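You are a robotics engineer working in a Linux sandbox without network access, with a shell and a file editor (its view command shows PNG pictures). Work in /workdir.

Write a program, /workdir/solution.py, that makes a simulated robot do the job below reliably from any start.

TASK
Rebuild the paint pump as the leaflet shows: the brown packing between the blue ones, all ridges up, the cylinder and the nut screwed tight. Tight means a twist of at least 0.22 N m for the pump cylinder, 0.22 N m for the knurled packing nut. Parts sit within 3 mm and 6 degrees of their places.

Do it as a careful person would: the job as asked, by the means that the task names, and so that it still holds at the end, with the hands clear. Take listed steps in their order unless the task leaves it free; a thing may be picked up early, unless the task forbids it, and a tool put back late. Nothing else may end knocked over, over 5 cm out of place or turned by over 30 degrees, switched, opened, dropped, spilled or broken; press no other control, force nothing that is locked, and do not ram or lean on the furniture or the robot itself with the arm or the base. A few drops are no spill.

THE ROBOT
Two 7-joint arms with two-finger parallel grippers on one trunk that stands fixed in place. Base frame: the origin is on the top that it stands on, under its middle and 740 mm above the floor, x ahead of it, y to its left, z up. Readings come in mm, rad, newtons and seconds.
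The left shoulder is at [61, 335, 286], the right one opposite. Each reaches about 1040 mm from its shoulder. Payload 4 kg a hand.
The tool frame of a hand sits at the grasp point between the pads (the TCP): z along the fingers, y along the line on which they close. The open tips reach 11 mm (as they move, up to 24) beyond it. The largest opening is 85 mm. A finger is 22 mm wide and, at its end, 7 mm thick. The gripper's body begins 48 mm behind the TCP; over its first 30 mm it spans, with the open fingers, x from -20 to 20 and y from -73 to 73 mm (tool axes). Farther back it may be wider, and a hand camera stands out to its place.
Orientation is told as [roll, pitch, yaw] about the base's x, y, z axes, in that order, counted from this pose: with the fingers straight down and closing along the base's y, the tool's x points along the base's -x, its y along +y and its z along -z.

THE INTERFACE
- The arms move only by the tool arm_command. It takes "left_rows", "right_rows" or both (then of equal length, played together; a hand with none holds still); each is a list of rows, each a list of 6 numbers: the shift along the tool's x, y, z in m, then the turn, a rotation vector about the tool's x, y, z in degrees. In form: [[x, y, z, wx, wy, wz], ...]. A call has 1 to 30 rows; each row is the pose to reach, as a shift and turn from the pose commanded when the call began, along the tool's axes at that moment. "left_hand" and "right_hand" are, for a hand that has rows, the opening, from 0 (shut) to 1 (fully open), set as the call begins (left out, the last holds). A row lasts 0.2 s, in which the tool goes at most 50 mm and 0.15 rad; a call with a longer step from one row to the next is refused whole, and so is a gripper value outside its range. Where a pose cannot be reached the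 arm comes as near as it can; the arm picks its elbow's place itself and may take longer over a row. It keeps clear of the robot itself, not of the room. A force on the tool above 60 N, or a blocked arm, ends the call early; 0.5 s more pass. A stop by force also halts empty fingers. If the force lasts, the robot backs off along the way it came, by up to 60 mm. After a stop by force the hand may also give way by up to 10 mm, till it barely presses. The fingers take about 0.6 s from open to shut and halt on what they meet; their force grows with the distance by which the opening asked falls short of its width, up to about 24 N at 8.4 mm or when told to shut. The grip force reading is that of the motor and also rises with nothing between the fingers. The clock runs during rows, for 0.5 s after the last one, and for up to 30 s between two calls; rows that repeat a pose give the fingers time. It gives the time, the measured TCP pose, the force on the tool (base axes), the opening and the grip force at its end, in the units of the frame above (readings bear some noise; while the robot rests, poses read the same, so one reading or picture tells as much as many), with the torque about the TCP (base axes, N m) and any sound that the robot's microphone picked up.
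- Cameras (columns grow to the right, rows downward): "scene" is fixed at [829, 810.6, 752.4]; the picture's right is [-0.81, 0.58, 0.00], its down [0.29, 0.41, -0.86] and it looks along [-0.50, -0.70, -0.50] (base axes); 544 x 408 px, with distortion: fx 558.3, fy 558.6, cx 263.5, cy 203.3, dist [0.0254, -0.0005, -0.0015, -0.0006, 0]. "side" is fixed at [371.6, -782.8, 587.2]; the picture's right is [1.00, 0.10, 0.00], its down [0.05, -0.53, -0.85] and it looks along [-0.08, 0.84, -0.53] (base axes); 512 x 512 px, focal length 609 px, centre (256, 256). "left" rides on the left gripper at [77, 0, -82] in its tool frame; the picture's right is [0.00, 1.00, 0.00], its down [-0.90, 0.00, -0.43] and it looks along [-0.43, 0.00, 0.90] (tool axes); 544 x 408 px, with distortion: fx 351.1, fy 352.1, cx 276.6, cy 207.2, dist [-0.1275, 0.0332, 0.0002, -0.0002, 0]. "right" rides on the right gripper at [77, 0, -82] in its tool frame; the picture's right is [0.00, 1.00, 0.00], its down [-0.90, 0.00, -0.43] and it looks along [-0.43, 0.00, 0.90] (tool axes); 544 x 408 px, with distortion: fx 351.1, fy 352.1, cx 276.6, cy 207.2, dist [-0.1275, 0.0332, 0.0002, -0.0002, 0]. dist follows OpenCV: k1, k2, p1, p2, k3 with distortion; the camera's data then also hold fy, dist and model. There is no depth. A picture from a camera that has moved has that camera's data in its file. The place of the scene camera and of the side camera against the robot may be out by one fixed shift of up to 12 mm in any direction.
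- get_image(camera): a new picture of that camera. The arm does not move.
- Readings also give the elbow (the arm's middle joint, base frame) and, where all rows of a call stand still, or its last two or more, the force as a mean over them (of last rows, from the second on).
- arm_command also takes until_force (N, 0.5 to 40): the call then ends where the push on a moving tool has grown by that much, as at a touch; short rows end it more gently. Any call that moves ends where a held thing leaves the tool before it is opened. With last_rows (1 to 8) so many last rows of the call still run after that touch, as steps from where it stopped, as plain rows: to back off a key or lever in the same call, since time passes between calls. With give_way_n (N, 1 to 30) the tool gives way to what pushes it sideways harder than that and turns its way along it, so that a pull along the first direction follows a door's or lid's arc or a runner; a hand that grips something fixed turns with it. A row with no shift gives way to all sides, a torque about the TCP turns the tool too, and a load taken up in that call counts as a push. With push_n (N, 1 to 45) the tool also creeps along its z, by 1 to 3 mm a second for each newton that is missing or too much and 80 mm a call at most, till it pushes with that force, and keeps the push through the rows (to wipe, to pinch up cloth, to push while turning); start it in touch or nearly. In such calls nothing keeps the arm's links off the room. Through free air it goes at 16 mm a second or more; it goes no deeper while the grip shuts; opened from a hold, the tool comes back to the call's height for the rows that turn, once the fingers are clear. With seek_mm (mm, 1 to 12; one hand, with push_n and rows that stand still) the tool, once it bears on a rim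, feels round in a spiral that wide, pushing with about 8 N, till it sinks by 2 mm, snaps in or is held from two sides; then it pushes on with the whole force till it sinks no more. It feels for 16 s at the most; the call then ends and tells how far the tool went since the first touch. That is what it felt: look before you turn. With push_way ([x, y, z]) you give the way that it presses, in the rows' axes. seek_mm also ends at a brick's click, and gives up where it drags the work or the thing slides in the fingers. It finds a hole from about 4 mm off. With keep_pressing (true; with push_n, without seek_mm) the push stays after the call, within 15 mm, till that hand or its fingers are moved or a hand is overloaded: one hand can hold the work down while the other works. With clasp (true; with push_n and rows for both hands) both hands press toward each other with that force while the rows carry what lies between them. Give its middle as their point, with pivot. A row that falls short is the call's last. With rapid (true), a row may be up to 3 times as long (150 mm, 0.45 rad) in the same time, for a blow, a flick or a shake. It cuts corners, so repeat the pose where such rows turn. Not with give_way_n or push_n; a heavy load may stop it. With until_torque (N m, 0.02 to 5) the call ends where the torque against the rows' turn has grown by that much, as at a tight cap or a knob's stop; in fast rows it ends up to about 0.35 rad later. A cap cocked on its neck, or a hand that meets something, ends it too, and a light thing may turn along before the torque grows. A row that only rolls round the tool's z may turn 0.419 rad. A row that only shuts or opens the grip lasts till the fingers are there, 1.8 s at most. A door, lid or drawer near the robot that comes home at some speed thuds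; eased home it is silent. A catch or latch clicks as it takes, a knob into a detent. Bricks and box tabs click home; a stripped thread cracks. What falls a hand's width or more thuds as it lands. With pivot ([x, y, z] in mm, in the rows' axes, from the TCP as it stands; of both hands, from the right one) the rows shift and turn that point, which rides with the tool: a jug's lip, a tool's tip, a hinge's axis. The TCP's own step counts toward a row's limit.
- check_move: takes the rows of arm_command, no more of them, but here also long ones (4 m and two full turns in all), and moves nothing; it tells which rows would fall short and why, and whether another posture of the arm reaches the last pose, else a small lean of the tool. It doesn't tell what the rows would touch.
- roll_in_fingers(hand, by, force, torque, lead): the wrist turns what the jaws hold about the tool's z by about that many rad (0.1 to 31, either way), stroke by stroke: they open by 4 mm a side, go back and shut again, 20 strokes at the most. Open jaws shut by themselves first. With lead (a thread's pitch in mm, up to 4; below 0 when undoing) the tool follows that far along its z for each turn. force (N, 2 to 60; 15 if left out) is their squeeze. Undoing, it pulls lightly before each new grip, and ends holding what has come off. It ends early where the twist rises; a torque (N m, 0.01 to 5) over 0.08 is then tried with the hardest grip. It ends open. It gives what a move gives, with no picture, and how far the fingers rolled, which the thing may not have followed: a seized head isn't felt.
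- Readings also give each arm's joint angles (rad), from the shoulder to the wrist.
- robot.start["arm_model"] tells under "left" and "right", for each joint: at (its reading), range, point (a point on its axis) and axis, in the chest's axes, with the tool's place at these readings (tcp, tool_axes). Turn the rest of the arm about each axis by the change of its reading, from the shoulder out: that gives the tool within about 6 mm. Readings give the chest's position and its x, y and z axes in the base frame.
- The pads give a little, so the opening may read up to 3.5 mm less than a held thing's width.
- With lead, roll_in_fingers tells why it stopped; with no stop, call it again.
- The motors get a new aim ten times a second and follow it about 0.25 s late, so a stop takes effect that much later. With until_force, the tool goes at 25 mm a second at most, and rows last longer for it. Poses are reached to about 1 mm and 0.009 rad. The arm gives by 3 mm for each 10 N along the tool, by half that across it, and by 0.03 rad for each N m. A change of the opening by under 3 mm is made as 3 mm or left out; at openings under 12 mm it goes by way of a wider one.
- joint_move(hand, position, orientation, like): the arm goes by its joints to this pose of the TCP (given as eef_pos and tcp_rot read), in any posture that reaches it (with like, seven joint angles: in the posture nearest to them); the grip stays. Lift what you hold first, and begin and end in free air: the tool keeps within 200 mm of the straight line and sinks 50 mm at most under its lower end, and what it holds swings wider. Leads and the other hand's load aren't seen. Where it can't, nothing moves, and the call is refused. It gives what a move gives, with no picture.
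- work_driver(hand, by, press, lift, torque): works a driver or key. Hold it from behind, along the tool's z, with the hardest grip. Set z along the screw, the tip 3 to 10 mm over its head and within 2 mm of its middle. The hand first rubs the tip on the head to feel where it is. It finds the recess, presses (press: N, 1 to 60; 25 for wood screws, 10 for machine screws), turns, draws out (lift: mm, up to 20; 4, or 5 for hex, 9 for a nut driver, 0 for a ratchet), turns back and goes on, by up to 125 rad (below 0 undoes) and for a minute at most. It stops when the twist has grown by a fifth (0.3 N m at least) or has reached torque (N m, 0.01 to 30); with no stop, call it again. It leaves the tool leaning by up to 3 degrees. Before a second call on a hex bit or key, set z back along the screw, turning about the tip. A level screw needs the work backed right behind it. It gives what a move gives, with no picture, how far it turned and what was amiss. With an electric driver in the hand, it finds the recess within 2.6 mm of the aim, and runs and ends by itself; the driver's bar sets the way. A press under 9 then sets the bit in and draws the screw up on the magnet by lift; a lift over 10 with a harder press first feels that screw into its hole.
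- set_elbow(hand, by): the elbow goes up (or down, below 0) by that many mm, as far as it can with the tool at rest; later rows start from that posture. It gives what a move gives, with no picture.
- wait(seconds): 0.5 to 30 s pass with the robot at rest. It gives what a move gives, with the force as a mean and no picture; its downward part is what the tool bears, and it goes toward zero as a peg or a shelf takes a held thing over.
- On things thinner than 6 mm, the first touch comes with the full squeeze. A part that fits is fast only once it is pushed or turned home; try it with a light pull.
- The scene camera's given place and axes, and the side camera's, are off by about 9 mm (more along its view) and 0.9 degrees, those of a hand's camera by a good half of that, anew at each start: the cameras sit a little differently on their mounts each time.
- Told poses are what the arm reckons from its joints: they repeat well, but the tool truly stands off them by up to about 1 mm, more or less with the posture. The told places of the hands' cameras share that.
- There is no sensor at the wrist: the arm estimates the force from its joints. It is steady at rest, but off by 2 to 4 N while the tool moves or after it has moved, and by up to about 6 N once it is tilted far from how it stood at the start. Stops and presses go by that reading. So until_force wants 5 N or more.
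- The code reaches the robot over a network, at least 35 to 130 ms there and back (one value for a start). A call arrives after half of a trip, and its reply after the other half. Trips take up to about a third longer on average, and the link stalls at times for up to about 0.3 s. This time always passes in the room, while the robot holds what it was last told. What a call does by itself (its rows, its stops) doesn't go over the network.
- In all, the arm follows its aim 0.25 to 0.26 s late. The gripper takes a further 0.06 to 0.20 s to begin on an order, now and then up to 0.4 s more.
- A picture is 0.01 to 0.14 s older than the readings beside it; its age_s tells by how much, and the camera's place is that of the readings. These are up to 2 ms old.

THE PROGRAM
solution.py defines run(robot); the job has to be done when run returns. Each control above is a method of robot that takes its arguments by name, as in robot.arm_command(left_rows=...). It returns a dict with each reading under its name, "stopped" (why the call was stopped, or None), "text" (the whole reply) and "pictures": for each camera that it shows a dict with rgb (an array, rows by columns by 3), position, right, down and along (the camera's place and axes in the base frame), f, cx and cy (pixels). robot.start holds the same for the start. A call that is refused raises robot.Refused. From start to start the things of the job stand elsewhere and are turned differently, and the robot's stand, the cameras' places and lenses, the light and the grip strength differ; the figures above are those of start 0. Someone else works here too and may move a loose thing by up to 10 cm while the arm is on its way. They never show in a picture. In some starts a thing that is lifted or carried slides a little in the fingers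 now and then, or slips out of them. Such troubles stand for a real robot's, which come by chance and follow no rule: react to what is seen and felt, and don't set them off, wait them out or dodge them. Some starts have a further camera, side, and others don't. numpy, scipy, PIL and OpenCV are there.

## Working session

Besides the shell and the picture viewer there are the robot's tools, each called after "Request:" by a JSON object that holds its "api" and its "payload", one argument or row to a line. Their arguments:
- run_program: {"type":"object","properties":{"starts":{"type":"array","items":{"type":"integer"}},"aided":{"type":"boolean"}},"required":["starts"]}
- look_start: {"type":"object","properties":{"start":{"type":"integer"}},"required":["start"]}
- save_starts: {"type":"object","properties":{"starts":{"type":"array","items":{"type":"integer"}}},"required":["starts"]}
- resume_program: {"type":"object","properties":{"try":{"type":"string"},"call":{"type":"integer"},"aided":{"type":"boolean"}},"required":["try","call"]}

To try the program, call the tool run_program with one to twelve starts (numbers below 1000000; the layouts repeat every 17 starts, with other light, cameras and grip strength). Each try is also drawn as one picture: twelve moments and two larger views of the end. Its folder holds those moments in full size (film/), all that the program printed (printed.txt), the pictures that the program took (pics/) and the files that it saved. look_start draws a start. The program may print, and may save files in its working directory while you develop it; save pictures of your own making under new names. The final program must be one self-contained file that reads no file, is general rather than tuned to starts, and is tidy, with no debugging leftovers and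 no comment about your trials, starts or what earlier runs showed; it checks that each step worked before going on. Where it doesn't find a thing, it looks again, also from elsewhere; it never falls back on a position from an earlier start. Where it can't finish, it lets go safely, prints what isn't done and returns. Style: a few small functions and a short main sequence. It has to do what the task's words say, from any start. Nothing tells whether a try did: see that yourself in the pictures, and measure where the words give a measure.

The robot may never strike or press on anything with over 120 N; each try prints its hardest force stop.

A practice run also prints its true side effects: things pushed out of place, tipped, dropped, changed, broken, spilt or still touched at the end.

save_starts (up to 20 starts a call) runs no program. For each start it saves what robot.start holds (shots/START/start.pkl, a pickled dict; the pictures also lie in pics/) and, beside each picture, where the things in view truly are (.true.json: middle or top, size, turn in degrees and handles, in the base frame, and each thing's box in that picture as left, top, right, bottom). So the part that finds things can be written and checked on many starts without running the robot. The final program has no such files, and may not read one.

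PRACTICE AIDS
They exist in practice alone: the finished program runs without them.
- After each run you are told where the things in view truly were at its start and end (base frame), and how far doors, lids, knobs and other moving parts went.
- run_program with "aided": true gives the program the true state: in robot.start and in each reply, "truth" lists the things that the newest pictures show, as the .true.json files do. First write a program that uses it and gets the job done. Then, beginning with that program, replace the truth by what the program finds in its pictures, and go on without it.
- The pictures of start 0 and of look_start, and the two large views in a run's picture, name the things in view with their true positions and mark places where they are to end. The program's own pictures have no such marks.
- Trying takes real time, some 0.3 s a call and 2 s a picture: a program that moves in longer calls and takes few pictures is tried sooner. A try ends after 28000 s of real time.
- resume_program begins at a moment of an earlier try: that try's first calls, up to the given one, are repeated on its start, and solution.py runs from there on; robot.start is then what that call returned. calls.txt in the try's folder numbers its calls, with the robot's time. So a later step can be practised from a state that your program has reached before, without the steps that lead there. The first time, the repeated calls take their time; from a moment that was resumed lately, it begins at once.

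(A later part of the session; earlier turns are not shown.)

```bash
cd /workdir && cut -c1-220 runs/046_start42/log.txt | head -150; cat dev/src/g_survey.py
```

```text
   # fit pump cylinder after call 0
   1     4  376.7 arm_c l [4.8, -86.7, 139.1] [-0.0, -0.15, 2.62] w 0.0 16.1 F [1.3, 0.1, 3.6] q [1.3, 0.6, -0.5, 1.8, 0.2, 0.9, -1.3]
   2    11  381.0 joint l [-36.2, -126.5, 125.2] [-0.01, -0.17, 1.19] w 0.0 16.1 F [2.0, 0.1, -0.6] q [1.3, 0.9, -0.9, 1.5, 0.7, 1.3, -0.4]
   3    12  382.0 joint l [-33.6, -84.0, 123.5] [-0.0, -0.24, 1.13] w 0.0 15.4 F [2.1, -2.5, 1.7] q [1.3, 0.9, -1.0, 1.6, 0.7, 1.3, -0.4]
   4    17  385.6 arm_c l [-28.9, -71.2, 66.3] [0.0, -0.24, 1.13] w 0.0 15.6 F [2.4, 1.3, 1.7] q [1.3, 0.9, -0.9, 1.7, 0.7, 1.2, -0.5] stopped in row 15 (left hand): the force on the tool changed by as much as was asked;
   5    24  389.0 arm_c l [-56.5, -95.0, 61.3] [0.0, -0.24, 1.13] w 0.0 15.5 F [1.2, 1.8, 9.5] q [1.4, 1.0, -0.9, 1.6, 0.7, 1.2, -0.5]
   # rolled pump cylinder [-0.74 -0.67  0.  ] [-28.59 -23.82  -3.47]
   6    26  390.2 arm_c l [-56.2, -94.7, 61.4] [0.0, -0.24, 1.13] w 0.0 15.9 F [1.3, 2.0, 9.6] q [1.4, 1.0, -0.9, 1.6, 0.7, 1.2, -0.5]
   7    28  392.0 arm_c l [-63.8, -112.1, 140.3] [0.0, -0.24, 1.13] w 0.0 16.3 F [1.4, 0.4, -0.2] q [1.4, 0.9, -0.9, 1.4, 0.6, 1.4, -0.4]
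   8    31  394.1 arm_c l [-63.7, -112.0, 140.0] [0.0, -0.24, 1.13] w 84.7 0.1 F [1.3, 0.5, -0.2] q [1.4, 0.9, -0.9, 1.4, 0.6, 1.4, -0.4]
   9    35  396.1 joint l [-32.2, -116.9, 141.3] [0.0, -0.15, 1.83] w 84.7 0.1 F [2.0, -0.2, 0.5] q [1.3, 0.7, -0.7, 1.6, 0.4, 1.1, -0.8]
  10 picture 1 left
  11    39  398.6 joint l [-70.1, -106.9, 140.7] [0.0, -0.15, 0.79] w 84.7 0.0 F [2.7, -1.3, 0.2] q [1.3, 0.9, -1.1, 1.6, 0.8, 1.4, -0.2]
  12 picture 2 left
   # close pump cylinder [-43. -79.  23.] 0.0 2 [-19.88 -36.84  51.92] 0.0 0.32 0.32
  13    57  407.3 arm_c l [-70.3, -106.8, 140.6] [0.0, -0.15, 0.79] w 84.7 0.1 F [2.8, -1.3, 0.1] q [1.3, 0.9, -1.1, 1.6, 0.8, 1.4, -0.2]
  14    59  409.4 joint l [-21.6, -168.3, 198.7] [0.0, 0.0, 1.3] w 84.7 0.1 F [1.3, -0.5, 1.9] q [1.3, 0.7, -0.7, 1.4, 0.4, 1.2, -0.3]
  15 picture 3 left
  16    64  412.8 joint l [28.5, -154.8, 198.3] [0.0, -0.0, 2.35] w 84.7 0.1 F [0.4, -0.5, 0.2] q [1.3, 0.6, -0.5, 1.5, 0.3, 1.1, -1.1]
  17 picture 4 left
  18    68  415.1 joint l [69.1, -97.2, 188.8] [0.0, -0.15, -2.88] w 84.7 0.1 F [2.6, 0.6, 0.0] q [1.4, 0.4, -0.0, 1.8, -0.2, 0.9, -1.6]
  19 picture 5 left
   # wide pump cylinder [  -8. -118.   10.] [([-88.0, -109.0, 22.0], 0.55)] 6
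  20   144  446.5 arm_c l [69.0, -97.2, 188.7] [0.0, -0.15, -2.88] w 84.7 0.0 F [2.3, 0.6, 0.0] q [1.4, 0.4, -0.0, 1.8, -0.2, 0.9, -1.6]
  21   150  450.0 joint l [-14.3, -123.5, 136.3] [-0.03, -0.06, 2.7] w 84.7 0.0 F [3.1, -0.1, 1.3] q [1.3, 0.7, -0.6, 1.6, 0.4, 1.0, -1.6]
  22   151  451.0 joint l [-53.2, -129.1, 140.3] [0.0, -0.14, 2.62] w 84.7 0.1 F [3.7, 0.9, 4.0] q [1.3, 0.7, -0.7, 1.6, 0.3, 1.0, -1.5]
  23 picture 6 left
  24   156  454.2 joint l [-87.9, -148.1, 140.2] [0.0, -0.15, 1.57] w 84.7 0.0 F [2.2, 1.2, 2.0] q [1.4, 0.9, -0.8, 1.4, 0.6, 1.3, -0.7]
  25 picture 7 left
   # close pump cylinder [ -88. -109.   22.] 0.55 2 [ -87.35 -109.32   22.39] 1.63 0.47 0.47
   # found pump cylinder [ -87.35 -109.32   22.42] [-0.5   0.86 -0.06]
  26   179  464.9 arm_c l [-87.6, -148.2, 140.3] [-0.0, -0.15, 1.57] w 0.0 16.3 F [2.2, 1.2, 2.0] q [1.4, 0.9, -0.8, 1.4, 0.6, 1.3, -0.7]
  27   184  468.4 joint l [-57.6, -108.7, 119.1] [-0.0, -0.36, -3.01] w 0.0 16.5 F [0.9, -0.4, 3.5] q [1.4, 0.6, -0.3, 1.9, -0.3, 0.7, -1.5]
  28   188  471.8 arm_c l [-78.4, -111.1, 66.6] [-0.0, -0.36, -3.02] w 0.0 16.3 F [2.2, 0.5, 5.0] q [1.4, 0.7, -0.3, 1.9, -0.3, 0.5, -1.5] stopped in row 14 (left hand): the force on the tool changed by as much as was as
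  29   195  475.2 arm_c l [-49.4, -93.5, 57.2] [0.0, -0.36, -3.01] w 0.0 16.2 F [2.2, 0.3, 6.9] q [1.4, 0.7, -0.3, 2.0, -0.3, 0.5, -1.4]
   # rolled pump cylinder [0.86 0.5  0.  ] [29.71 17.91 -5.79]
  30   197  476.4 arm_c l [-49.6, -93.6, 57.3] [0.0, -0.36, -3.02] w 0.0 16.4 F [2.2, 0.2, 7.1] q [1.4, 0.7, -0.3, 2.0, -0.3, 0.5, -1.4]
  31   200  478.2 arm_c l [-20.4, -89.7, 135.4] [0.0, -0.36, -3.02] w 0.0 16.2 F [0.0, -0.3, 4.2] q [1.3, 0.5, -0.3, 1.9, -0.3, 0.7, -1.4]
  32   202  480.6 arm_c l [-20.7, -90.1, 135.0] [-0.0, -0.36, -3.02] w 84.4 0.0 F [0.3, -2.0, 3.4] q [1.3, 0.5, -0.3, 1.9, -0.3, 0.7, -1.4]
  33   206  482.9 joint l [-44.3, -128.2, 141.0] [-0.0, -0.15, 2.36] w 85.3 0.0 F [3.2, -0.7, 2.3] q [1.4, 0.7, -0.5, 1.6, 0.2, 1.0, -1.1]
  34 picture 8 left
  35   210  485.6 joint l [-81.7, -137.8, 140.6] [0.0, -0.15, 1.31] w 85.3 0.0 F [2.6, -0.1, 2.3] q [1.4, 0.9, -0.9, 1.4, 0.7, 1.3, -0.5]
  36 picture 9 left
  37   220  493.1 joint l [-52.1, -94.8, 145.0] [0.0, 0.0, -2.88] w 85.3 0.0 F [3.1, -1.7, -0.4] q [1.1, 0.8, -1.2, 1.8, 0.8, 1.2, -2.8]
  38 picture 10 left
   # close pump cylinder [ -72. -100.   22.] 0.47 3 [ -75.06 -101.64   21.63] 1.63 0.55 0.55
  39   244  506.1 arm_c l [-52.1, -94.9, 145.0] [0.0, 0.0, -2.88] w 85.3 0.0 F [3.1, -1.7, -0.4] q [1.1, 0.8, -1.2, 1.8, 0.8, 1.2, -2.8]
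  40   250  510.8 joint l [-0.5, -171.0, 199.0] [0.0, -0.0, 2.62] w 85.3 0.1 F [0.7, -0.4, 1.5] q [1.3, 0.7, -0.7, 1.4, 0.4, 1.2, -1.5]
  41 picture 11 left
  42   258  515.6 joint l [8.1, -125.9, 218.5] [-0.05, -0.14, 1.7] w 85.3 0.1 F [1.8, -0.9, 0.2] q [1.3, 0.6, -0.7, 1.4, 0.4, 1.4, -0.6]
  43   259  516.7 joint l [-45.7, -197.2, 198.5] [0.0, -0.01, 1.57] w 85.3 0.1 F [2.3, 0.2, 1.8] q [1.4, 0.7, -0.7, 1.3, 0.5, 1.3, -0.5]
  44 picture 12 left
  45   263  519.7 joint l [-90.8, -171.0, 198.3] [-0.0, -0.0, 0.52] w 85.3 0.1 F [2.2, -1.5, 1.3] q [1.3, 0.9, -1.2, 1.4, 0.8, 1.4, 0.2]
  46 picture 13 left
   # wide pump cylinder [ -46. -145.   10.] [([-76.0, -101.0, 21.0], 0.56)] 9
   # found pump cylinder [ -75.06 -101.64   22.54] [-0.53  0.85 -0.05]
  47   333  551.4 arm_c l [-90.7, -171.1, 198.4] [-0.0, -0.0, 0.52] w 52.5 0.1 F [2.1, -1.5, 1.2] q [1.3, 0.9, -1.1, 1.4, 0.8, 1.4, 0.2]
  48   341  557.0 joint l [-42.3, -130.3, 169.6] [0.0, 0.5, -0.71] w 52.5 0.1 F [0.0, 0.7, 3.4] q [1.1, 1.0, -1.1, 1.3, 0.4, 1.4, 1.8]
  49 picture 14 left
   # spot pump cylinder [ -47.43 -145.41   25.38] [ 0.1  0.2 -0. ] 0.57 1.0
  50   344  558.6 arm_c l [-73.2, -102.8, 95.5] [0.0, 0.5, -0.71] w 52.5 0.0 F [1.4, -0.5, 5.4] q [1.1, 1.1, -1.1, 1.5, 0.5, 1.2, 1.7]
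  51 picture 15 left
   # spot pump cylinder [ -47.49 -145.8    25.38] [-0.1 -0.4 -0. ] 0.54 0.0
  52   349  562.0 arm_c l [-73.4, -102.9, 39.2] [0.0, 0.5, -0.71] w 52.5 0.1 F [3.0, 1.7, 6.2] q [1.1, 1.2, -1.0, 1.5, 0.5, 1.1, 1.7]
  53   351  563.8 arm_c l [-74.0, -103.6, 41.1] [0.0, 0.5, -0.71] w 37.7 19.0 F [3.6, 3.3, 7.5] q [1.1, 1.2, -1.0, 1.5, 0.5, 1.1, 1.7]
  54   355  566.5 arm_c l [-73.5, -103.1, 95.5] [0.0, 0.5, -0.71] w 37.7 19.8 F [0.3, 0.6, -2.2] q [1.1, 1.1, -1.1, 1.5, 0.5, 1.2, 1.7]
  55   358  567.9 arm_c l [-42.8, -129.8, 170.1] [0.0, 0.5, -0.71] w 37.7 20.0 F [1.6, 0.6, -3.1] q [1.1, 1.0, -1.1, 1.3, 0.4, 1.4, 1.8]
  56   363  570.2 joint l [45.7, -132.5, 175.8] [-0.03, 0.51, -0.35] w 0.0 16.3 F [5.1, 0.7, 2.8] q [0.8, 0.9, -1.1, 1.5, 0.3, 1.3, 1.7] like [-0.8, -0.2, 0.1, 0.4, -0.3, -0.5, -0.2] heard: thud stopped (left hand): the 
  57   365  571.8 arm_c l [40.3, -131.0, 176.1] [-0.03, 0.51, -0.36] w 48.7 0.1 F [2.4, 0.5, 3.6] q [0.8, 0.9, -1.1, 1.5, 0.3, 1.3, 1.7]
  58   366  573.6 arm_c l [80.3, -144.1, 249.6] [-0.03, 0.51, -0.36] w 48.7 0.1 F [1.1, 0.6, 3.1] q [0.8, 0.9, -1.1, 1.3, 0.3, 1.5, 1.8]
  59   369  575.6 arm_c l [80.3, -144.1, 249.3] [-0.03, 0.51, -0.36] w 85.3 0.1 F [1.1, 0.7, 3.2] q [0.8, 0.9, -1.1, 1.3, 0.3, 1.5, 1.8]
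  60   371  577.9 joint l [25.5, -127.2, 175.2] [0.0, -0.0, -0.26] w 85.3 0.0 F [3.2, -0.1, 1.2] q [1.3, 0.6, -0.6, 1.7, 0.3, 1.0, 1.5]
  61 picture 16 left
  62   377  581.9 joint l [30.3, -147.3, 174.6] [0.0, -0.0, 0.79] w 85.3 0.0 F [1.5, -0.7, 1.5] q [1.3, 0.6, -0.5, 1.6, 0.3, 1.1, 0.4]
  63 picture 17 left
  64   384  586.5 joint l [56.1, -150.5, 174.6] [0.0, -0.0, 2.09] w 85.3 0.1 F [1.2, -0.3, 1.6] q [1.3, 0.6, -0.5, 1.6, 0.3, 1.1, -0.8]
  65 picture 18 left
   # close pump cylinder [  46. -132.   52.] 0.0 3 [  98.27 -123.1    20.59] 1.56 0.28 0.28
  66   411  600.6 arm_c l [56.0, -150.6, 174.6] [0.0, -0.0, 2.1] w 85.3 0.0 F [1.6, -0.1, 1.7] q [1.3, 0.6, -0.5, 1.6, 0.3, 1.1, -0.8]
  67   413  602.1 joint l [82.9, -169.3, 198.9] [0.0, 0.0, 2.36] w 85.3 0.1 F [2.4, 1.2, 1.5] q [1.2, 0.6, -0.5, 1.5, 0.3, 1.1, -1.0]
  68 picture 19 left
  69   421  607.2 joint l [91.7, -133.1, 173.4] [-0.04, -0.1, 1.24] w 85.3 0.0 F [2.0, -1.3, 0.7] q [1.3, 0.6, -0.5, 1.6, 0.3, 1.1, 0.1]
  70   422  608.4 joint l [19.3, -178.1, 198.7] [-0.0, -0.0, 1.04] w 85.3 0.0 F [3.8, -0.6, -2.2] q [1.4, 0.6, -0.5, 1.4, 0.3, 1.2, 0.2]
  71 picture 20 left
  72   427  611.7 joint l [-6.7, -132.3, 198.6] [0.0, -0.0, 0.0] w 85.3 0.1 F [2.5, -2.4, 1.2] q [1.2, 0.6, -0.8, 1.6, 0.5, 1.1, 1.0]
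  73 picture 21 left
   # wide pump cylinder [  46. -132.   10.] [] 0
  74   500  643.1 arm_c l [-6.7, -132.4, 198.6] [0.0, 0.0, 0.0] w 85.3 0.0 F [2.6, -2.4, 1.3] q [1.2, 0.6, -0.8, 1.6, 0.5, 1.1, 1.0]
  75   503  644.7 joint l [169.4, -152.7, 188.6] [0.0, -0.14, 0.26] w 85.3 0.0 F [1.3, -0.9, 0.2] q [1.1, 0.6, -0.5, 1.5, 0.5, 1.2, 1.1]
  76 picture 22 left
  77   508  647.6 joint l [232.6, -183.1, 198.8] [0.0, 0.0, 1.31] w 85.3 0.1 F [2.8, 0.7, 1.0] q [1.1, 0.7, -0.3, 1.3, 0.2, 1.2, 0.5]
  78 picture 23 left
  79   513  651.3 joint l [282.7, -169.4, 198.0] [0.0, -0.0, 2.35] w 85.3 0.0 F [1.6, -1.3, 0.2] q [1.0, 0.7, -0.2, 1.3, 0.1, 1.2, -0.5]
  80 picture 24 left
   # wide pump cylinder [ 246. -132.   10.] [] 0
  81   583  682.6 arm_c l [282.5, -169.5, 198.3] [0.0, -0.0, 2.35] w 85.3 0.0 F [1.7, -1.3, 0.3] q [1.0, 0.7, -0.2, 1.3, 0.1, 1.2, -0.5]
  82   586  684.8 joint l [185.6, -28.6, 188.9] [0.0, -0.15, 2.09] w 85.3 0.1 F [4.2, 0.4, -0.7] q [1.0, 0.4, -0.3, 1.8, 0.1, 1.1, -0.3]
  83 picture 25 left
  84   590  687.4 joint l [225.7, 40.3, 188.8] [0.0, -0.15, -3.14] w 85.3 0.1 F [1.9, -2.1, 2.2] q [0.9, 0.3, -0.1, 2.0, -0.1, 1.0, -0.9]
  85 picture 26 left
  86   596  692.9 joint l [119.2, -4.8, 198.6] [0.0, -0.0, 1.05] w 85.3 0.0 F [1.7, -1.8, 1.4] q [1.4, 0.2, -0.0, 2.0, 0.0, 0.9, 0.7]
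  87 picture 27 left
   # wide pump cylinder [146.  41.  10.] [] 0
  88   665  724.2 arm_c l [119.4, -4.8, 198.6] [0.0, -0.0, 1.05] w 85.3 0.0 F [1.5, -1.7, 1.5] q [1.4, 0.2, -0.0, 2.0, 0.0, 0.9, 0.7]
  89   673  729.7 joint l [117.7, 162.8, 191.8] [0.29, 0.04, -0.42] w 85.3 0.2 F [0.0, -1.4, 2.1] q [0.3, 0.3, -1.3, 2.2, 0.4, 1.2, 1.7]
  90   676  731.9 joint l [-75.5, 118.6, 189.1] [0.0, -0.15, -1.31] w 85.3 0.0 F [1.9, -1.6, 0.3] q [0.9, 0.2, -1.6, 2.3, 0.5, 0.8, 1.7] like [-0.1, 0.0, -0.2, 0.0, 0.0, 0.0, -0.1]
  91 picture 28 left
  92   692  741.9 joint l [-78.1, 186.7, 187.1] [-0.1, -0.05, 1.5] w 85.3 0.1 F [1.9, -1.0, 1.1] q [0.6, -0.2, -1.6, 2.3, -0.1, 1.0, -0.5] like [0.1, 0.2, -0.1, 0.0, 0.2, -0.0, -0.3]
  93   695  745.0 joint l [-126.2, 198.3, 162.7] [-0.03, 0.07, 2.59] w 85.3 0.0 F [3.3, -1.8, 0.8] q [0.6, -0.5, -1.5, 2.3, -0.5, 1.0, -1.3]
  94   698  747.2 joint l [37.8, 135.1, 173.8] [0.0, -0.0, -2.47] w 85.3 0.0 F [1.5, -2.3, 2.5] q [0.0, -0.4, -1.2, 2.4, -0.4, 0.9, -1.6]
  95   700  748.6 joint l [1.9, 96.9, 189.3] [0.0, -0.15, -2.36] w 85.3 0.0 F [1.7, -0.6, 1.9] q [0.0, -0.4, -1.2, 2.4, -0.7, 1.0, -1.6]
  96 picture 29 left
   # wide pump cylinder [-54.  41.  10.] [] 0
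  97   752  774.9 arm_c l [1.9, 97.2, 189.2] [0.0, -0.15, -2.36] w 85.3 0.2 F [1.6, -0.6, 1.9] q [0.0, -0.4, -1.2, 2.4, -0.7, 1.0, -1.6]
  98   761  781.2 joint l [55.7, 64.4, 319.1] [0.2, -0.12, -2.4] w 85.3 0.1 F [1.7, -1.3, 0.6] q [0.8, -0.3, -0.5, 2.0, -0.2, 1.1, -2.1]
  99   764  784.1 joint l [49.2, -106.9, 256.7] [-0.13, 0.03, 2.68] w 85.3 0.1 F [1.8, 2.4, 1.7] q [1.3, 0.5, -0.6, 1.5, 0.3, 1.4, -1.4]
 100   766  785.6 joint l [-85.9, -172.7, 188.1] [-0.01, -0.15, 2.62] w 85.3 0.1 F [2.5, 0.8, 0.9] q [1.4, 0.7, -0.6, 1.3, 0.3, 1.2, -1.5]
 101 picture 30 left
 102   782  795.0 joint l [366.7, 223.5, 311.9] [-0.17, -0.08, -2.1] w 85.3 0.2 F [1.8, -1.1, 2.0] q [-0.4, 0.3, -0.9, 1.6, 0.2, 1.5, -1.6]
 103   786  798.8 joint l [233.5, 777.5, 319.5] [0.0, -0.0, -0.64] w 85.3 0.0 F [2.9, -0.6, 1.0] q [-1.5, 0.5, -0.5, 1.3, 0.2, 1.4, -1.5]
 104   788  800.0 arm_c r [-48.9, -797.5, 319.3] [0.0, 0.0, 1.34] w 85.3 0.0 F [-0.6, 0.5, 1.0] q [-1.6, 0.4, 0.3, 1.3, -0.1, 1.4, 0.1]
 105   795  805.5 joint r [319.7, -310.5, 401.2] [-0.02, 0.02, 1.91] w 85.3 0.1 F [0.4, 0.6, 1.6] q [-0.5, -0.2, -0.4, 1.7, -0.1, 1.6, -1.2]
 106   799  808.7 joint r [-42.0, -168.4, 182.6] [0.14, -0.18, 3.12] w 85.3 0.1 F [-0.3, 0.0, 0.7] q [0.4, -0.0, -1.3, 2.4, -0.3, 0.9, -1.5]
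 107   801  810.0 joint r [-74.3, -132.7, 188.8] [0.0, -0.15, -3.14] w 85.3 0.1 F [-0.1, 1.0, 0.1] q [0.4, -0.2, -1.4, 2.3, -0.5, 0.9, -1.4]
 108 picture 31 right
 109   815  820.9 joint r [-114.0, -201.9, 188.4] [-0.0, -0.15, 2.1] w 85.3 0.1 F [-0.7, 1.0, 0.5] q [0.8, 0.3, -2.0, 2.4, 0.6, 0.8, 2.0]
 110 picture 32 right
   # wide pump cylinder [-154. -132.   10.] [([-149.0, -278.0, 21.0], 0.43)] 3
 111   861  848.5 arm_c r [-114.1, -201.9, 188.5] [-0.0, -0.15, 2.1] w 85.3 0.0 F [-0.6, 0.9, 0.4] q [0.8, 0.3, -2.0, 2.4, 0.6, 0.8, 2.0]
 112   868  854.7 joint r [331.4, -334.4, 209.5] [-0.21, 0.26, -1.3] w 85.3 0.2 F [-0.4, 1.1, -0.2] q [-0.7, 0.4, -0.7, 1.9, 0.0, 1.2, 1.9]
 113   871  858.0 joint r [93.8, -808.6, 320.0] [0.0, 0.0, 2.94] w 85.3 0.1 F [0.6, -0.1, 1.1] q [-1.7, 0.4, -0.3, 1.3, 0.1, 1.4, 1.2]
 114   872  859.3 arm_c l [233.7, 777.3, 319.5] [0.0, -0.0, -0.64] w 85.3 0.0 F [2.9, -0.3, 0.7] q [-1.5, 0.5, -0.5, 1.3, 0.2, 1.4, -1.5]
 115   884  868.9 joint l [606.0, 107.1, 309.9] [0.14, 0.17, -1.62] w 85.3 0.0 F [2.2, -1.2, 1.1] q [0.2, 0.7, -0.6, 0.9, 0.6, 1.6, -2.2]
 116   888  872.5 joint l [-7.9, -213.8, 398.7] [0.11, -0.04, 3.1] w 85.3 0.0 F [4.0, -0.7, 1.6] q [1.3, 0.6, -0.8, 0.9, 0.5, 1.7, -1.9]
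 117   890  874.3 joint l [-135.8, -291.0, 242.9] [0.09, -0.05, 3.02] w 85.3 0.2 F [2.5, -2.6, 1.6] q [1.6, 0.9, -0.9, 0.8, 0.7, 1.5, -2.0]
 118   891  875.5 joint l [-128.0, -277.9, 143.1] [0.0, -0.0, 3.14] w 85.3 0.1 F [0.0, -0.3, 2.8] q [1.6, 1.0, -0.8, 0.9, 0.7, 1.4, -2.2]
 119 picture 33 left
 120   902  882.0 arm_c r [93.7, -808.7, 320.0] [0.0, 0.0, 2.94] w 85.3 0.1 F [0.5, -0.1, 1.0] q [-1.7, 0.4, -0.3, 1.3, 0.1, 1.4, 1.2]
 121   904  883.5 arm_c l [-128.2, -277.7, 144.0] [0.0, -0.0, 3.14] w 85.3 0.1 F [0.1, -0.3, 2.7] q [1.6, 1.0, -0.8, 0.9, 0.7, 1.4, -2.2]
 122   909  888.5 joint l [-73.8, -131.1, 196.2] [0.23, -0.02, 1.94] w 85.3 0.0 F [2.1, -2.2, 2.4] q [1.1, 0.7, -1.0, 1.7, 0.5, 1.0, -1.0]
 123   913  891.8 joint l [9.3, -188.9, 295.0] [-0.09, 0.36, 1.2] w 85.3 0.0 F [1.4, -1.2, -0.7] q [1.1, 0.4, -0.9, 1.6, 0.4, 0.9, -0.1]
 124   917  896.1 joint l [-77.4, -237.2, 113.6] [0.0, 0.9, 0.53] w 85.3 0.0 F [2.1, 0.7, 5.0] q [0.8, 1.1, -1.1, 1.8, 0.3, 0.2, 1.1]
 125 picture 34 left
   # close pump cylinder [-149. -278.   21.] 0.43 0 [  98.27 -123.1    20.59] 1.56 0.28 0.28
 126   920  897.8 arm_c l [-77.4, -237.2, 113.7] [0.0, 0.9, 0.53] w 85.3 0.0 F [2.1, 0.7, 5.0] q [0.8, 1.1, -1.1, 1.8, 0.3, 0.2, 1.1]
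< truncated lines 146-254 >
... outline if part is ROD else outline * min(0.3 + 0.9 * likeness(view, part, foot, axes), 1)

    scores = [score(view) for view in views if view.shows(view.project(foot + part.shape.height * axes[:, 2]))]
    return np.mean(sorted(scores + [0.3] * (len(scores) < count) + [0, 0])[-count:])


def sightings(views, part, vise):
    """The places round the vise where the views may show a part, as rows of x, y, z and score, the best first."""
    found = [np.zeros(4)]
    for foot in (foot for view in views for foot in circles(view, part.shape, part.laid, vise, 420)):
        if apart(foot, vise) > 55 and all(apart(foot, other) > 2 for other in found):
            found.append(np.r_[foot, evidence(views, part, foot)])
    return np.array(sorted(found, key=lambda row: -row[3]))


def match_board(board, seen):
    """Lay a board's pattern over the sightings of its parts; gives their mean score and each part's foot."""
    best, clear = (0, {}), [part for part in board if part in seen]
    for anchor in clear:
        for x, y, _, _ in seen[anchor][:3]:
            feet = {part: [x, y, part.laid] + spin(UP, circle(720)) @ at(np.subtract(place, board[anchor]), 0)
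                    for part, place in board.items()}
            score = np.mean([(seen[part][:, 3] * np.exp(-(length(feet[part][:, None] - seen[part][:, :3]) / 5) ** 2)).max(axis=1)
                             for part in clear], axis=0)
            if score.max() > best[0]:
                best = score.max(), {part: feet[part][score.argmax()] for part in board}
    return best


def glance(arm, point, distance, leans=OVERHEAD, sides=SIDES):
    """A view of a point, in a list that is empty if the arm can't get there."""
    with suppress(NoWay):
        arm.travel(arm.viewpoints(point, distance, leans, sides))
        return [arm.look()]
    return []


def views_round(arm, point, distance, leans):
    """Views of a point from up to three sides, one after the other."""
    sides = SIDES
    for _ in range(3):
        for view in glance(arm, point, distance, leans, sides):
            yield view
            sides = sides[np.cos(sides - bearing(view.tool_axes[:, 0])) < 0.6]


def look_over(cell, point, distance):
    """Views of a point from several sides, slanting if they can be, by the arm that worked last or else the other."""
    for leans, arm in product((SLANTS, (-0.15, -0.3, -0.9)), (cell.busy, cell.busy.other)):
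        if apart(point, SHOULDER[arm.hand]) < 750:
            arm.other.park()
            arm.grip(85)
            cell.busy = arm
            views = list(views_round(arm, point, distance, leans))
            if len(views) > 1:
                return views
    return []


def find_vise(cell):
    """Find the housing; gives the arm that saw it, its view and the bearing of the plate."""
    for camera in ("scene", "side", "left", "right"):
        guess = vise_guess(View(cell.robot.start["pictures"][camera])) if camera in cell.robot.start["pictures"] else None
        if guess is not None:
            arm = min(cell.arms.values(), key=lambda arm: apart(SHOULDER[arm.hand], guess) + apart(arm.tcp, guess))
            cell.vise = guess
            for view in glance(arm, guess, 430):
                fix = locate(view, HOUSING, guess, 70, rise=12)
                note('vise', guess, fix.foot, fix.score)
                if fix.score > 0.55:
                    cell.vise = at(fix.foot, 0)
                    return arm, view, plate_bearing(view, fix.foot)
    raise Trouble("the vise is not to be seen")


def views_about(arm, plate):
    """Views of the bench to either side of the vise, then outward from over it."""
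    for reach in (230, -230):
        yield from glance(arm, arm.cell.vise + reach * toward(plate + np.pi / 2), 400)
    for turn, half in product((0, 0.6, -0.6), (0, np.pi)):
        way = plate + half + turn
        yield from glance(arm, arm.cell.vise + 200 * toward(way), 400, SLANTS, way + np.pi + np.linspace(-0.6, 0.6, 7))


def find_leaflet(cell, views, plate):
    """The leaflet stands between the vise and the wall; both are to be kept clear of."""
    fits = [leaflet_edge(views, cell.vise, plate + half + turn) for half in (0, np.pi) for turn in np.linspace(-0.4, 0.4, 41)]
    score, middle, facing = max(fits, key=lambda fit: fit[0])
    note('leaflet', score, middle, np.degrees(facing), np.degrees(plate))
    if score > 0.11:
        cell.back = toward(plate) * np.sign(np.cos(facing - plate))
        half, slope = 215 * toward(facing + np.pi / 2), 0.58 * toward(facing) + UP
        cell.leaflet = np.vstack([beads(middle - half + z * slope, middle + half + z * slope, 16) + [*12 * toward(facing), 0]
                                  for z in np.arange(0, 266, 26.0)])
    return score > 0.11


def find_parts(cell, views):
    """Note the missing parts that some views show. The ball and the rod are too faint; they are found by their board."""
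    for group in [*BOARDS, [CYLINDER], [NUT]]:
        seen = {part: sightings(views, part, cell.vise) for part in group if part not in (BALL, ROD, *cell.laid)}
        if seen:
            best = seen[list(seen)[0]][0]
            score, feet = match_board(group, seen) if len(group) > 1 else (best[3], {group[0]: best[:3]})
            note('parts', round(float(score), 2), {p.name[-8:]: f.round().tolist() for p, f in feet.items()})
            if score > (0.45 if len(group) > 1 else 0.6):
                cell.laid.update(feet)
                cell.loose.update({part: Fix(foot) for part, foot in feet.items()})


def blind_spot(cell, views, tried):
    """The middle of the piece of bench round the vise that the views show least."""
    steps = product(np.arange(-200, 161, 40), np.arange(-400, 401, 40))
    points = at(cell.vise, 40) + np.array(list(steps)) @ [cell.back, np.cross(UP, cell.back)]
    seen = sum(view.shows(view.project(points)) & (length(points - view.eye) < 600) for view in views)
    want = 0.5 ** (seen + 2 * sum(length(points - place) < 130 for place in tried))
    want *= np.exp(-(length(points - cell.vise) / 400) ** 2)
    return points[((length(points[:, None] - points) < 130) @ want).argmax()]


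def survey(cell):
    """Find the vise, the leaflet and the parts, and calibrate both hands' cameras."""
    arm, view, plate = find_vise(cell)
    views, tried = [view], []
    for view in views_about(arm, plate):
        views.append(view)
        if len(views) > 2 and find_leaflet(cell, views, plate):
            break
    else:
        raise Trouble("the leaflet is not to be seen")
    arm.other.park()
    views += calibrate(arm)[:4]
    cell.vise = arm.pump
    for view in views:
        view.remount(arm.mount)
    find_leaflet(cell, views, plate)
    find_parts(cell, views)
    arm.park()
    calibrate(arm.other)
    cell.busy = arm.other
    while len(cell.laid) < len(PARTS):
        if len(tried) > 7:
            raise Trouble(f"the {next(part.name for part in PARTS if part not in cell.laid)} is not to be seen")
        tried.append(blind_spot(cell, views, tried))
        note('blind', tried[-1])
        views += look_over(cell, tried[-1], 350)
        find_parts(cell, views)


# ---------------------------------------------------------------- finding a part that has fallen or was moved

def guesses(view, part, middle, reach):
    """Poses on the bench near middle in which a view may show a part: on either end, or on its side."""
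    shape, found = part.shape, []
    for foot in circles(view, shape, 0, middle, reach):
        found.append(Fix(foot))
        if part in (NUT, CYLINDER):
            found.append(Fix(view.on_level(view.project(foot + shape.edges[0, 1] * UP), shape.height), DOWN))
    tiles = np.arange(-reach + min(reach, 50), reach, 100)
    for side, x, y in product([] if part is SEAL else circle(24 + 0.4 * shape.height), tiles, tiles):
        axes = spin(UP, side) @ spin(LEFT, np.pi / 2)
        centre = at(middle + [x, y, 0], shape.radius)
        if (np.abs(view.project(centre) - view.middle) < view.size / 2).all():
            shift = view.match(shape.fallen, centre - shape.height / 2 * axes[:, 2], min(reach, 55), axes)[1]
            found.append(Fix(view.on_level(view.project(centre) + shift, centre[2]) - shape.height / 2 * axes[:, 2], axes))
    return sorted(found, key=lambda fix: -evidence([view], part, fix.foot, fix.axes))


def identify(views, part, middle, reach, likely):
    """The poses near middle in which some views show something like a part, the clearest first; some likely ones
    are tried too. A level pose is preferred to one that fits a little better."""
    def weigh(centre, axes, lean):
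        shape = part.shape if axes[2, 2] > 0.1 else part.shape.fallen
        fix = refine(views, shape, centre - shape.height / 2 * axes[:, 2], 3, lean, axes)
        score = evidence(views, part, fix.foot, fix.axes, 0, 3) + 0.06 * (lean == 0)
        return fix._replace(score=score * (fix.foot[2] - shape.depth(fix.up) > -5))

    found = [weigh(part.middle(fix), fix.axes, 0.3 * (fix.tilt > 0)) for fix in likely if views]
    for view in views:
        tried = []
        for guess in guesses(view, part, middle, reach):
            centre, axes = part.middle(guess), guess.axes
            if len(tried) < 6 and all(apart(centre, other) > 8 or up @ guess.up < 0.8 for other, up in tried):
                tried.append((centre, guess.up))
                ray = (view.eye - centre) / (view.eye - centre)[2]
                rise = max(range(0, 40, 3), key=lambda rise: evidence(views, part, guess.foot + rise * ray, axes))
                leans = (0, 0.3) if abs(guess.up[2]) > 0.5 else (0.3,)
                found += [weigh(centre + rise * ray, axes, lean) for lean in leans]
    if found:
        best = max(found, key=lambda fix: fix.score)
        found += [weigh(part.middle(best), turn @ best.axes, 0.3) for turn in turned(0.35 * toward(circle(8)))]
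    return sorted(found, key=lambda fix: -fix.score)


def find_ball(views, ceiling, middle, reach, levels=(0, BOARD_TOP, BALL.laid)):
    """The places near middle where some views show a ball that mirrors the ceiling, the clearest first."""
    def agreement(view, feet):
        seen = BALL.shape.mirrors(view, feet)
        return np.nan_to_num(2 * (seen * pattern).sum(axis=(1, 2)) / (seen ** 2 + pattern ** 2).sum(axis=(1, 2)), nan=0.35)

    pattern, found = np.nan_to_num(ceiling).sum(axis=0) / max(len(ceiling), 1), []
    for level in levels if views else ():
        feet = grid(at(middle, level), reach, 0.6 + reach / 180)
        score = np.mean([[agreement(view, row) for row in feet] for view in views], axis=0) - 0.1
        found += [Fix(feet[peak], score=score[peak]) for peak in peaks(score, -1)[:5]]
    return sorted(found, key=lambda fix: -fix.score)


def on_its_head(views, part, fix):
    """Whether a part whose ends have the same outline shows its underside. The guide has a cross on top;
    the crease round a packing or a gland stands over the rim on a ridge and lies under it in a groove."""
    def light(view, radius, rise=0.0):
        points = (part.shape.height + rise) * UP + radius * toward(circle(64))
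        return np.log(view.colours(fix.foot + points @ fix.axes.T).sum(axis=1))

    def crease(rise):
        steps = np.nan_to_num([light(view, 11.1, rise) - light(view, 10.1, rise) for view in views])
        return 0.02 + np.abs(gaussian_filter1d(steps, 2, mode="wrap")).mean()

    note('ends', part.name, [round(float(np.nanmean(light(v, 0) - light(v, 11.5))), 2) for v in views], np.log(crease(1.2) / crease(-1.2)), [round(np.degrees(np.arccos(unit(v.eye - fix.foot) @ fix.up))) for v in views])
    if part is GUIDE:
        return np.nanmean([light(view, 0) - light(view, 11.5) for view in views]) < -0.4
    return np.log(crease(1.2) / crease(-1.2)) < {GREEN: 0.2, BRASS: -0.25}.get(part, 0)


def at_rest(views, part, fix, last):
    """A pose with the right end up, at the height of what it rests on. On its side, a part whose ends look alike
    is taken to point as it last did."""
    if part in (GUIDE, GREEN, BLUE, BROWN, TOP_BLUE, BRASS):
        if on_its_head(views, part, fix) if fix.tilt < 1 else fix.up @ last.up < 0:
            fix = fix._replace(foot=fix.foot + part.shape.height * fix.up, axes=fix.axes @ DOWN)
    gap = min(fix.foot[2] - part.shape.depth(fix.up) - np.array([0, BOARD_TOP, part.laid]), key=abs)
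    return fix._replace(foot=fix.foot - gap * (abs(gap) < 4.5) * UP)


def search(cell, part, tried):
    """Look closely where a part was last, then at what resembles it farther and farther from there.
    The pump and the places of other parts don't count, and places that were tried count for less."""
    def merit(fix):
        middle = part.middle(fix)
        if apart(middle, cell.vise) < 50 or any(apart(middle, place) < 15 for place in taken):
            return 0
        return fix.score - 0.1 * sum(apart(middle, place) < 15 for place in tried)

    def poses(views, middle, reach, *likely):
        if part is BALL:
            return find_ball(views, cell.ceiling, middle, reach)
        return identify(views, part, middle, reach, [fix for fix in likely if apart(part.middle(fix), middle) < reach])

    taken = [lie.foot for other, lie in cell.loose.items() if other is not part]
    taken += [foot for other, foot in cell.laid.items() if other is not part and other.laid > BOARD_TOP]
    last = cell.loose[part]
    best, seen_in, leads, checked = last._replace(score=0), [], [last], []
    places = at(last.foot, 10) + np.vstack([r * toward(circle(n)) for r, n in ((0, 1), (200, 6), (380, 10))])
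    for place, enough in zip([*places, None], [0.66, *np.linspace(0.56, 0.5, 7), *[0.5] * 10]):
        for lead in leads:
            middle = part.middle(lead)
            if (lead is last or merit(best) < min(merit(lead) + 0.15, 0.66)) and all(apart(middle, p) > 15 for p in checked):
                cell.loose[part] = lead
                checked.append(middle)
                views = look_over(cell, at(middle, max(middle[2], 10)), 175 + part.shape.height / 2)
                for fix in poses(views, middle, 30, lead, Fix(cell.laid[part])):
                    if merit(fix) > merit(best):
                        best, seen_in = fix, views
                note('close', part.name, middle.round(), round(lead.score, 2), len(views), part.middle(best), best.tilt, round(best.score, 2), round(merit(best), 2))
        if merit(best) > enough - 0.1 * (part is CYLINDER):
            cell.loose[part] = at_rest(seen_in, part, best, last)
            note('found', part.name, part.middle(cell.loose[part]), cell.loose[part].up)
            return
        if place is None or cell.state["clock"] > cell.deadline:
            raise Trouble(f"the {part.name} is not to be found")
        leads = [fix for fix in poses(look_over(cell, place, 300), place, 150) if merit(fix) > 0.38]
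        note('wide', part.name, place.round(), [(part.middle(f).round().tolist(), round(float(f.score), 2)) for f in leads[:1]], len(leads))
```

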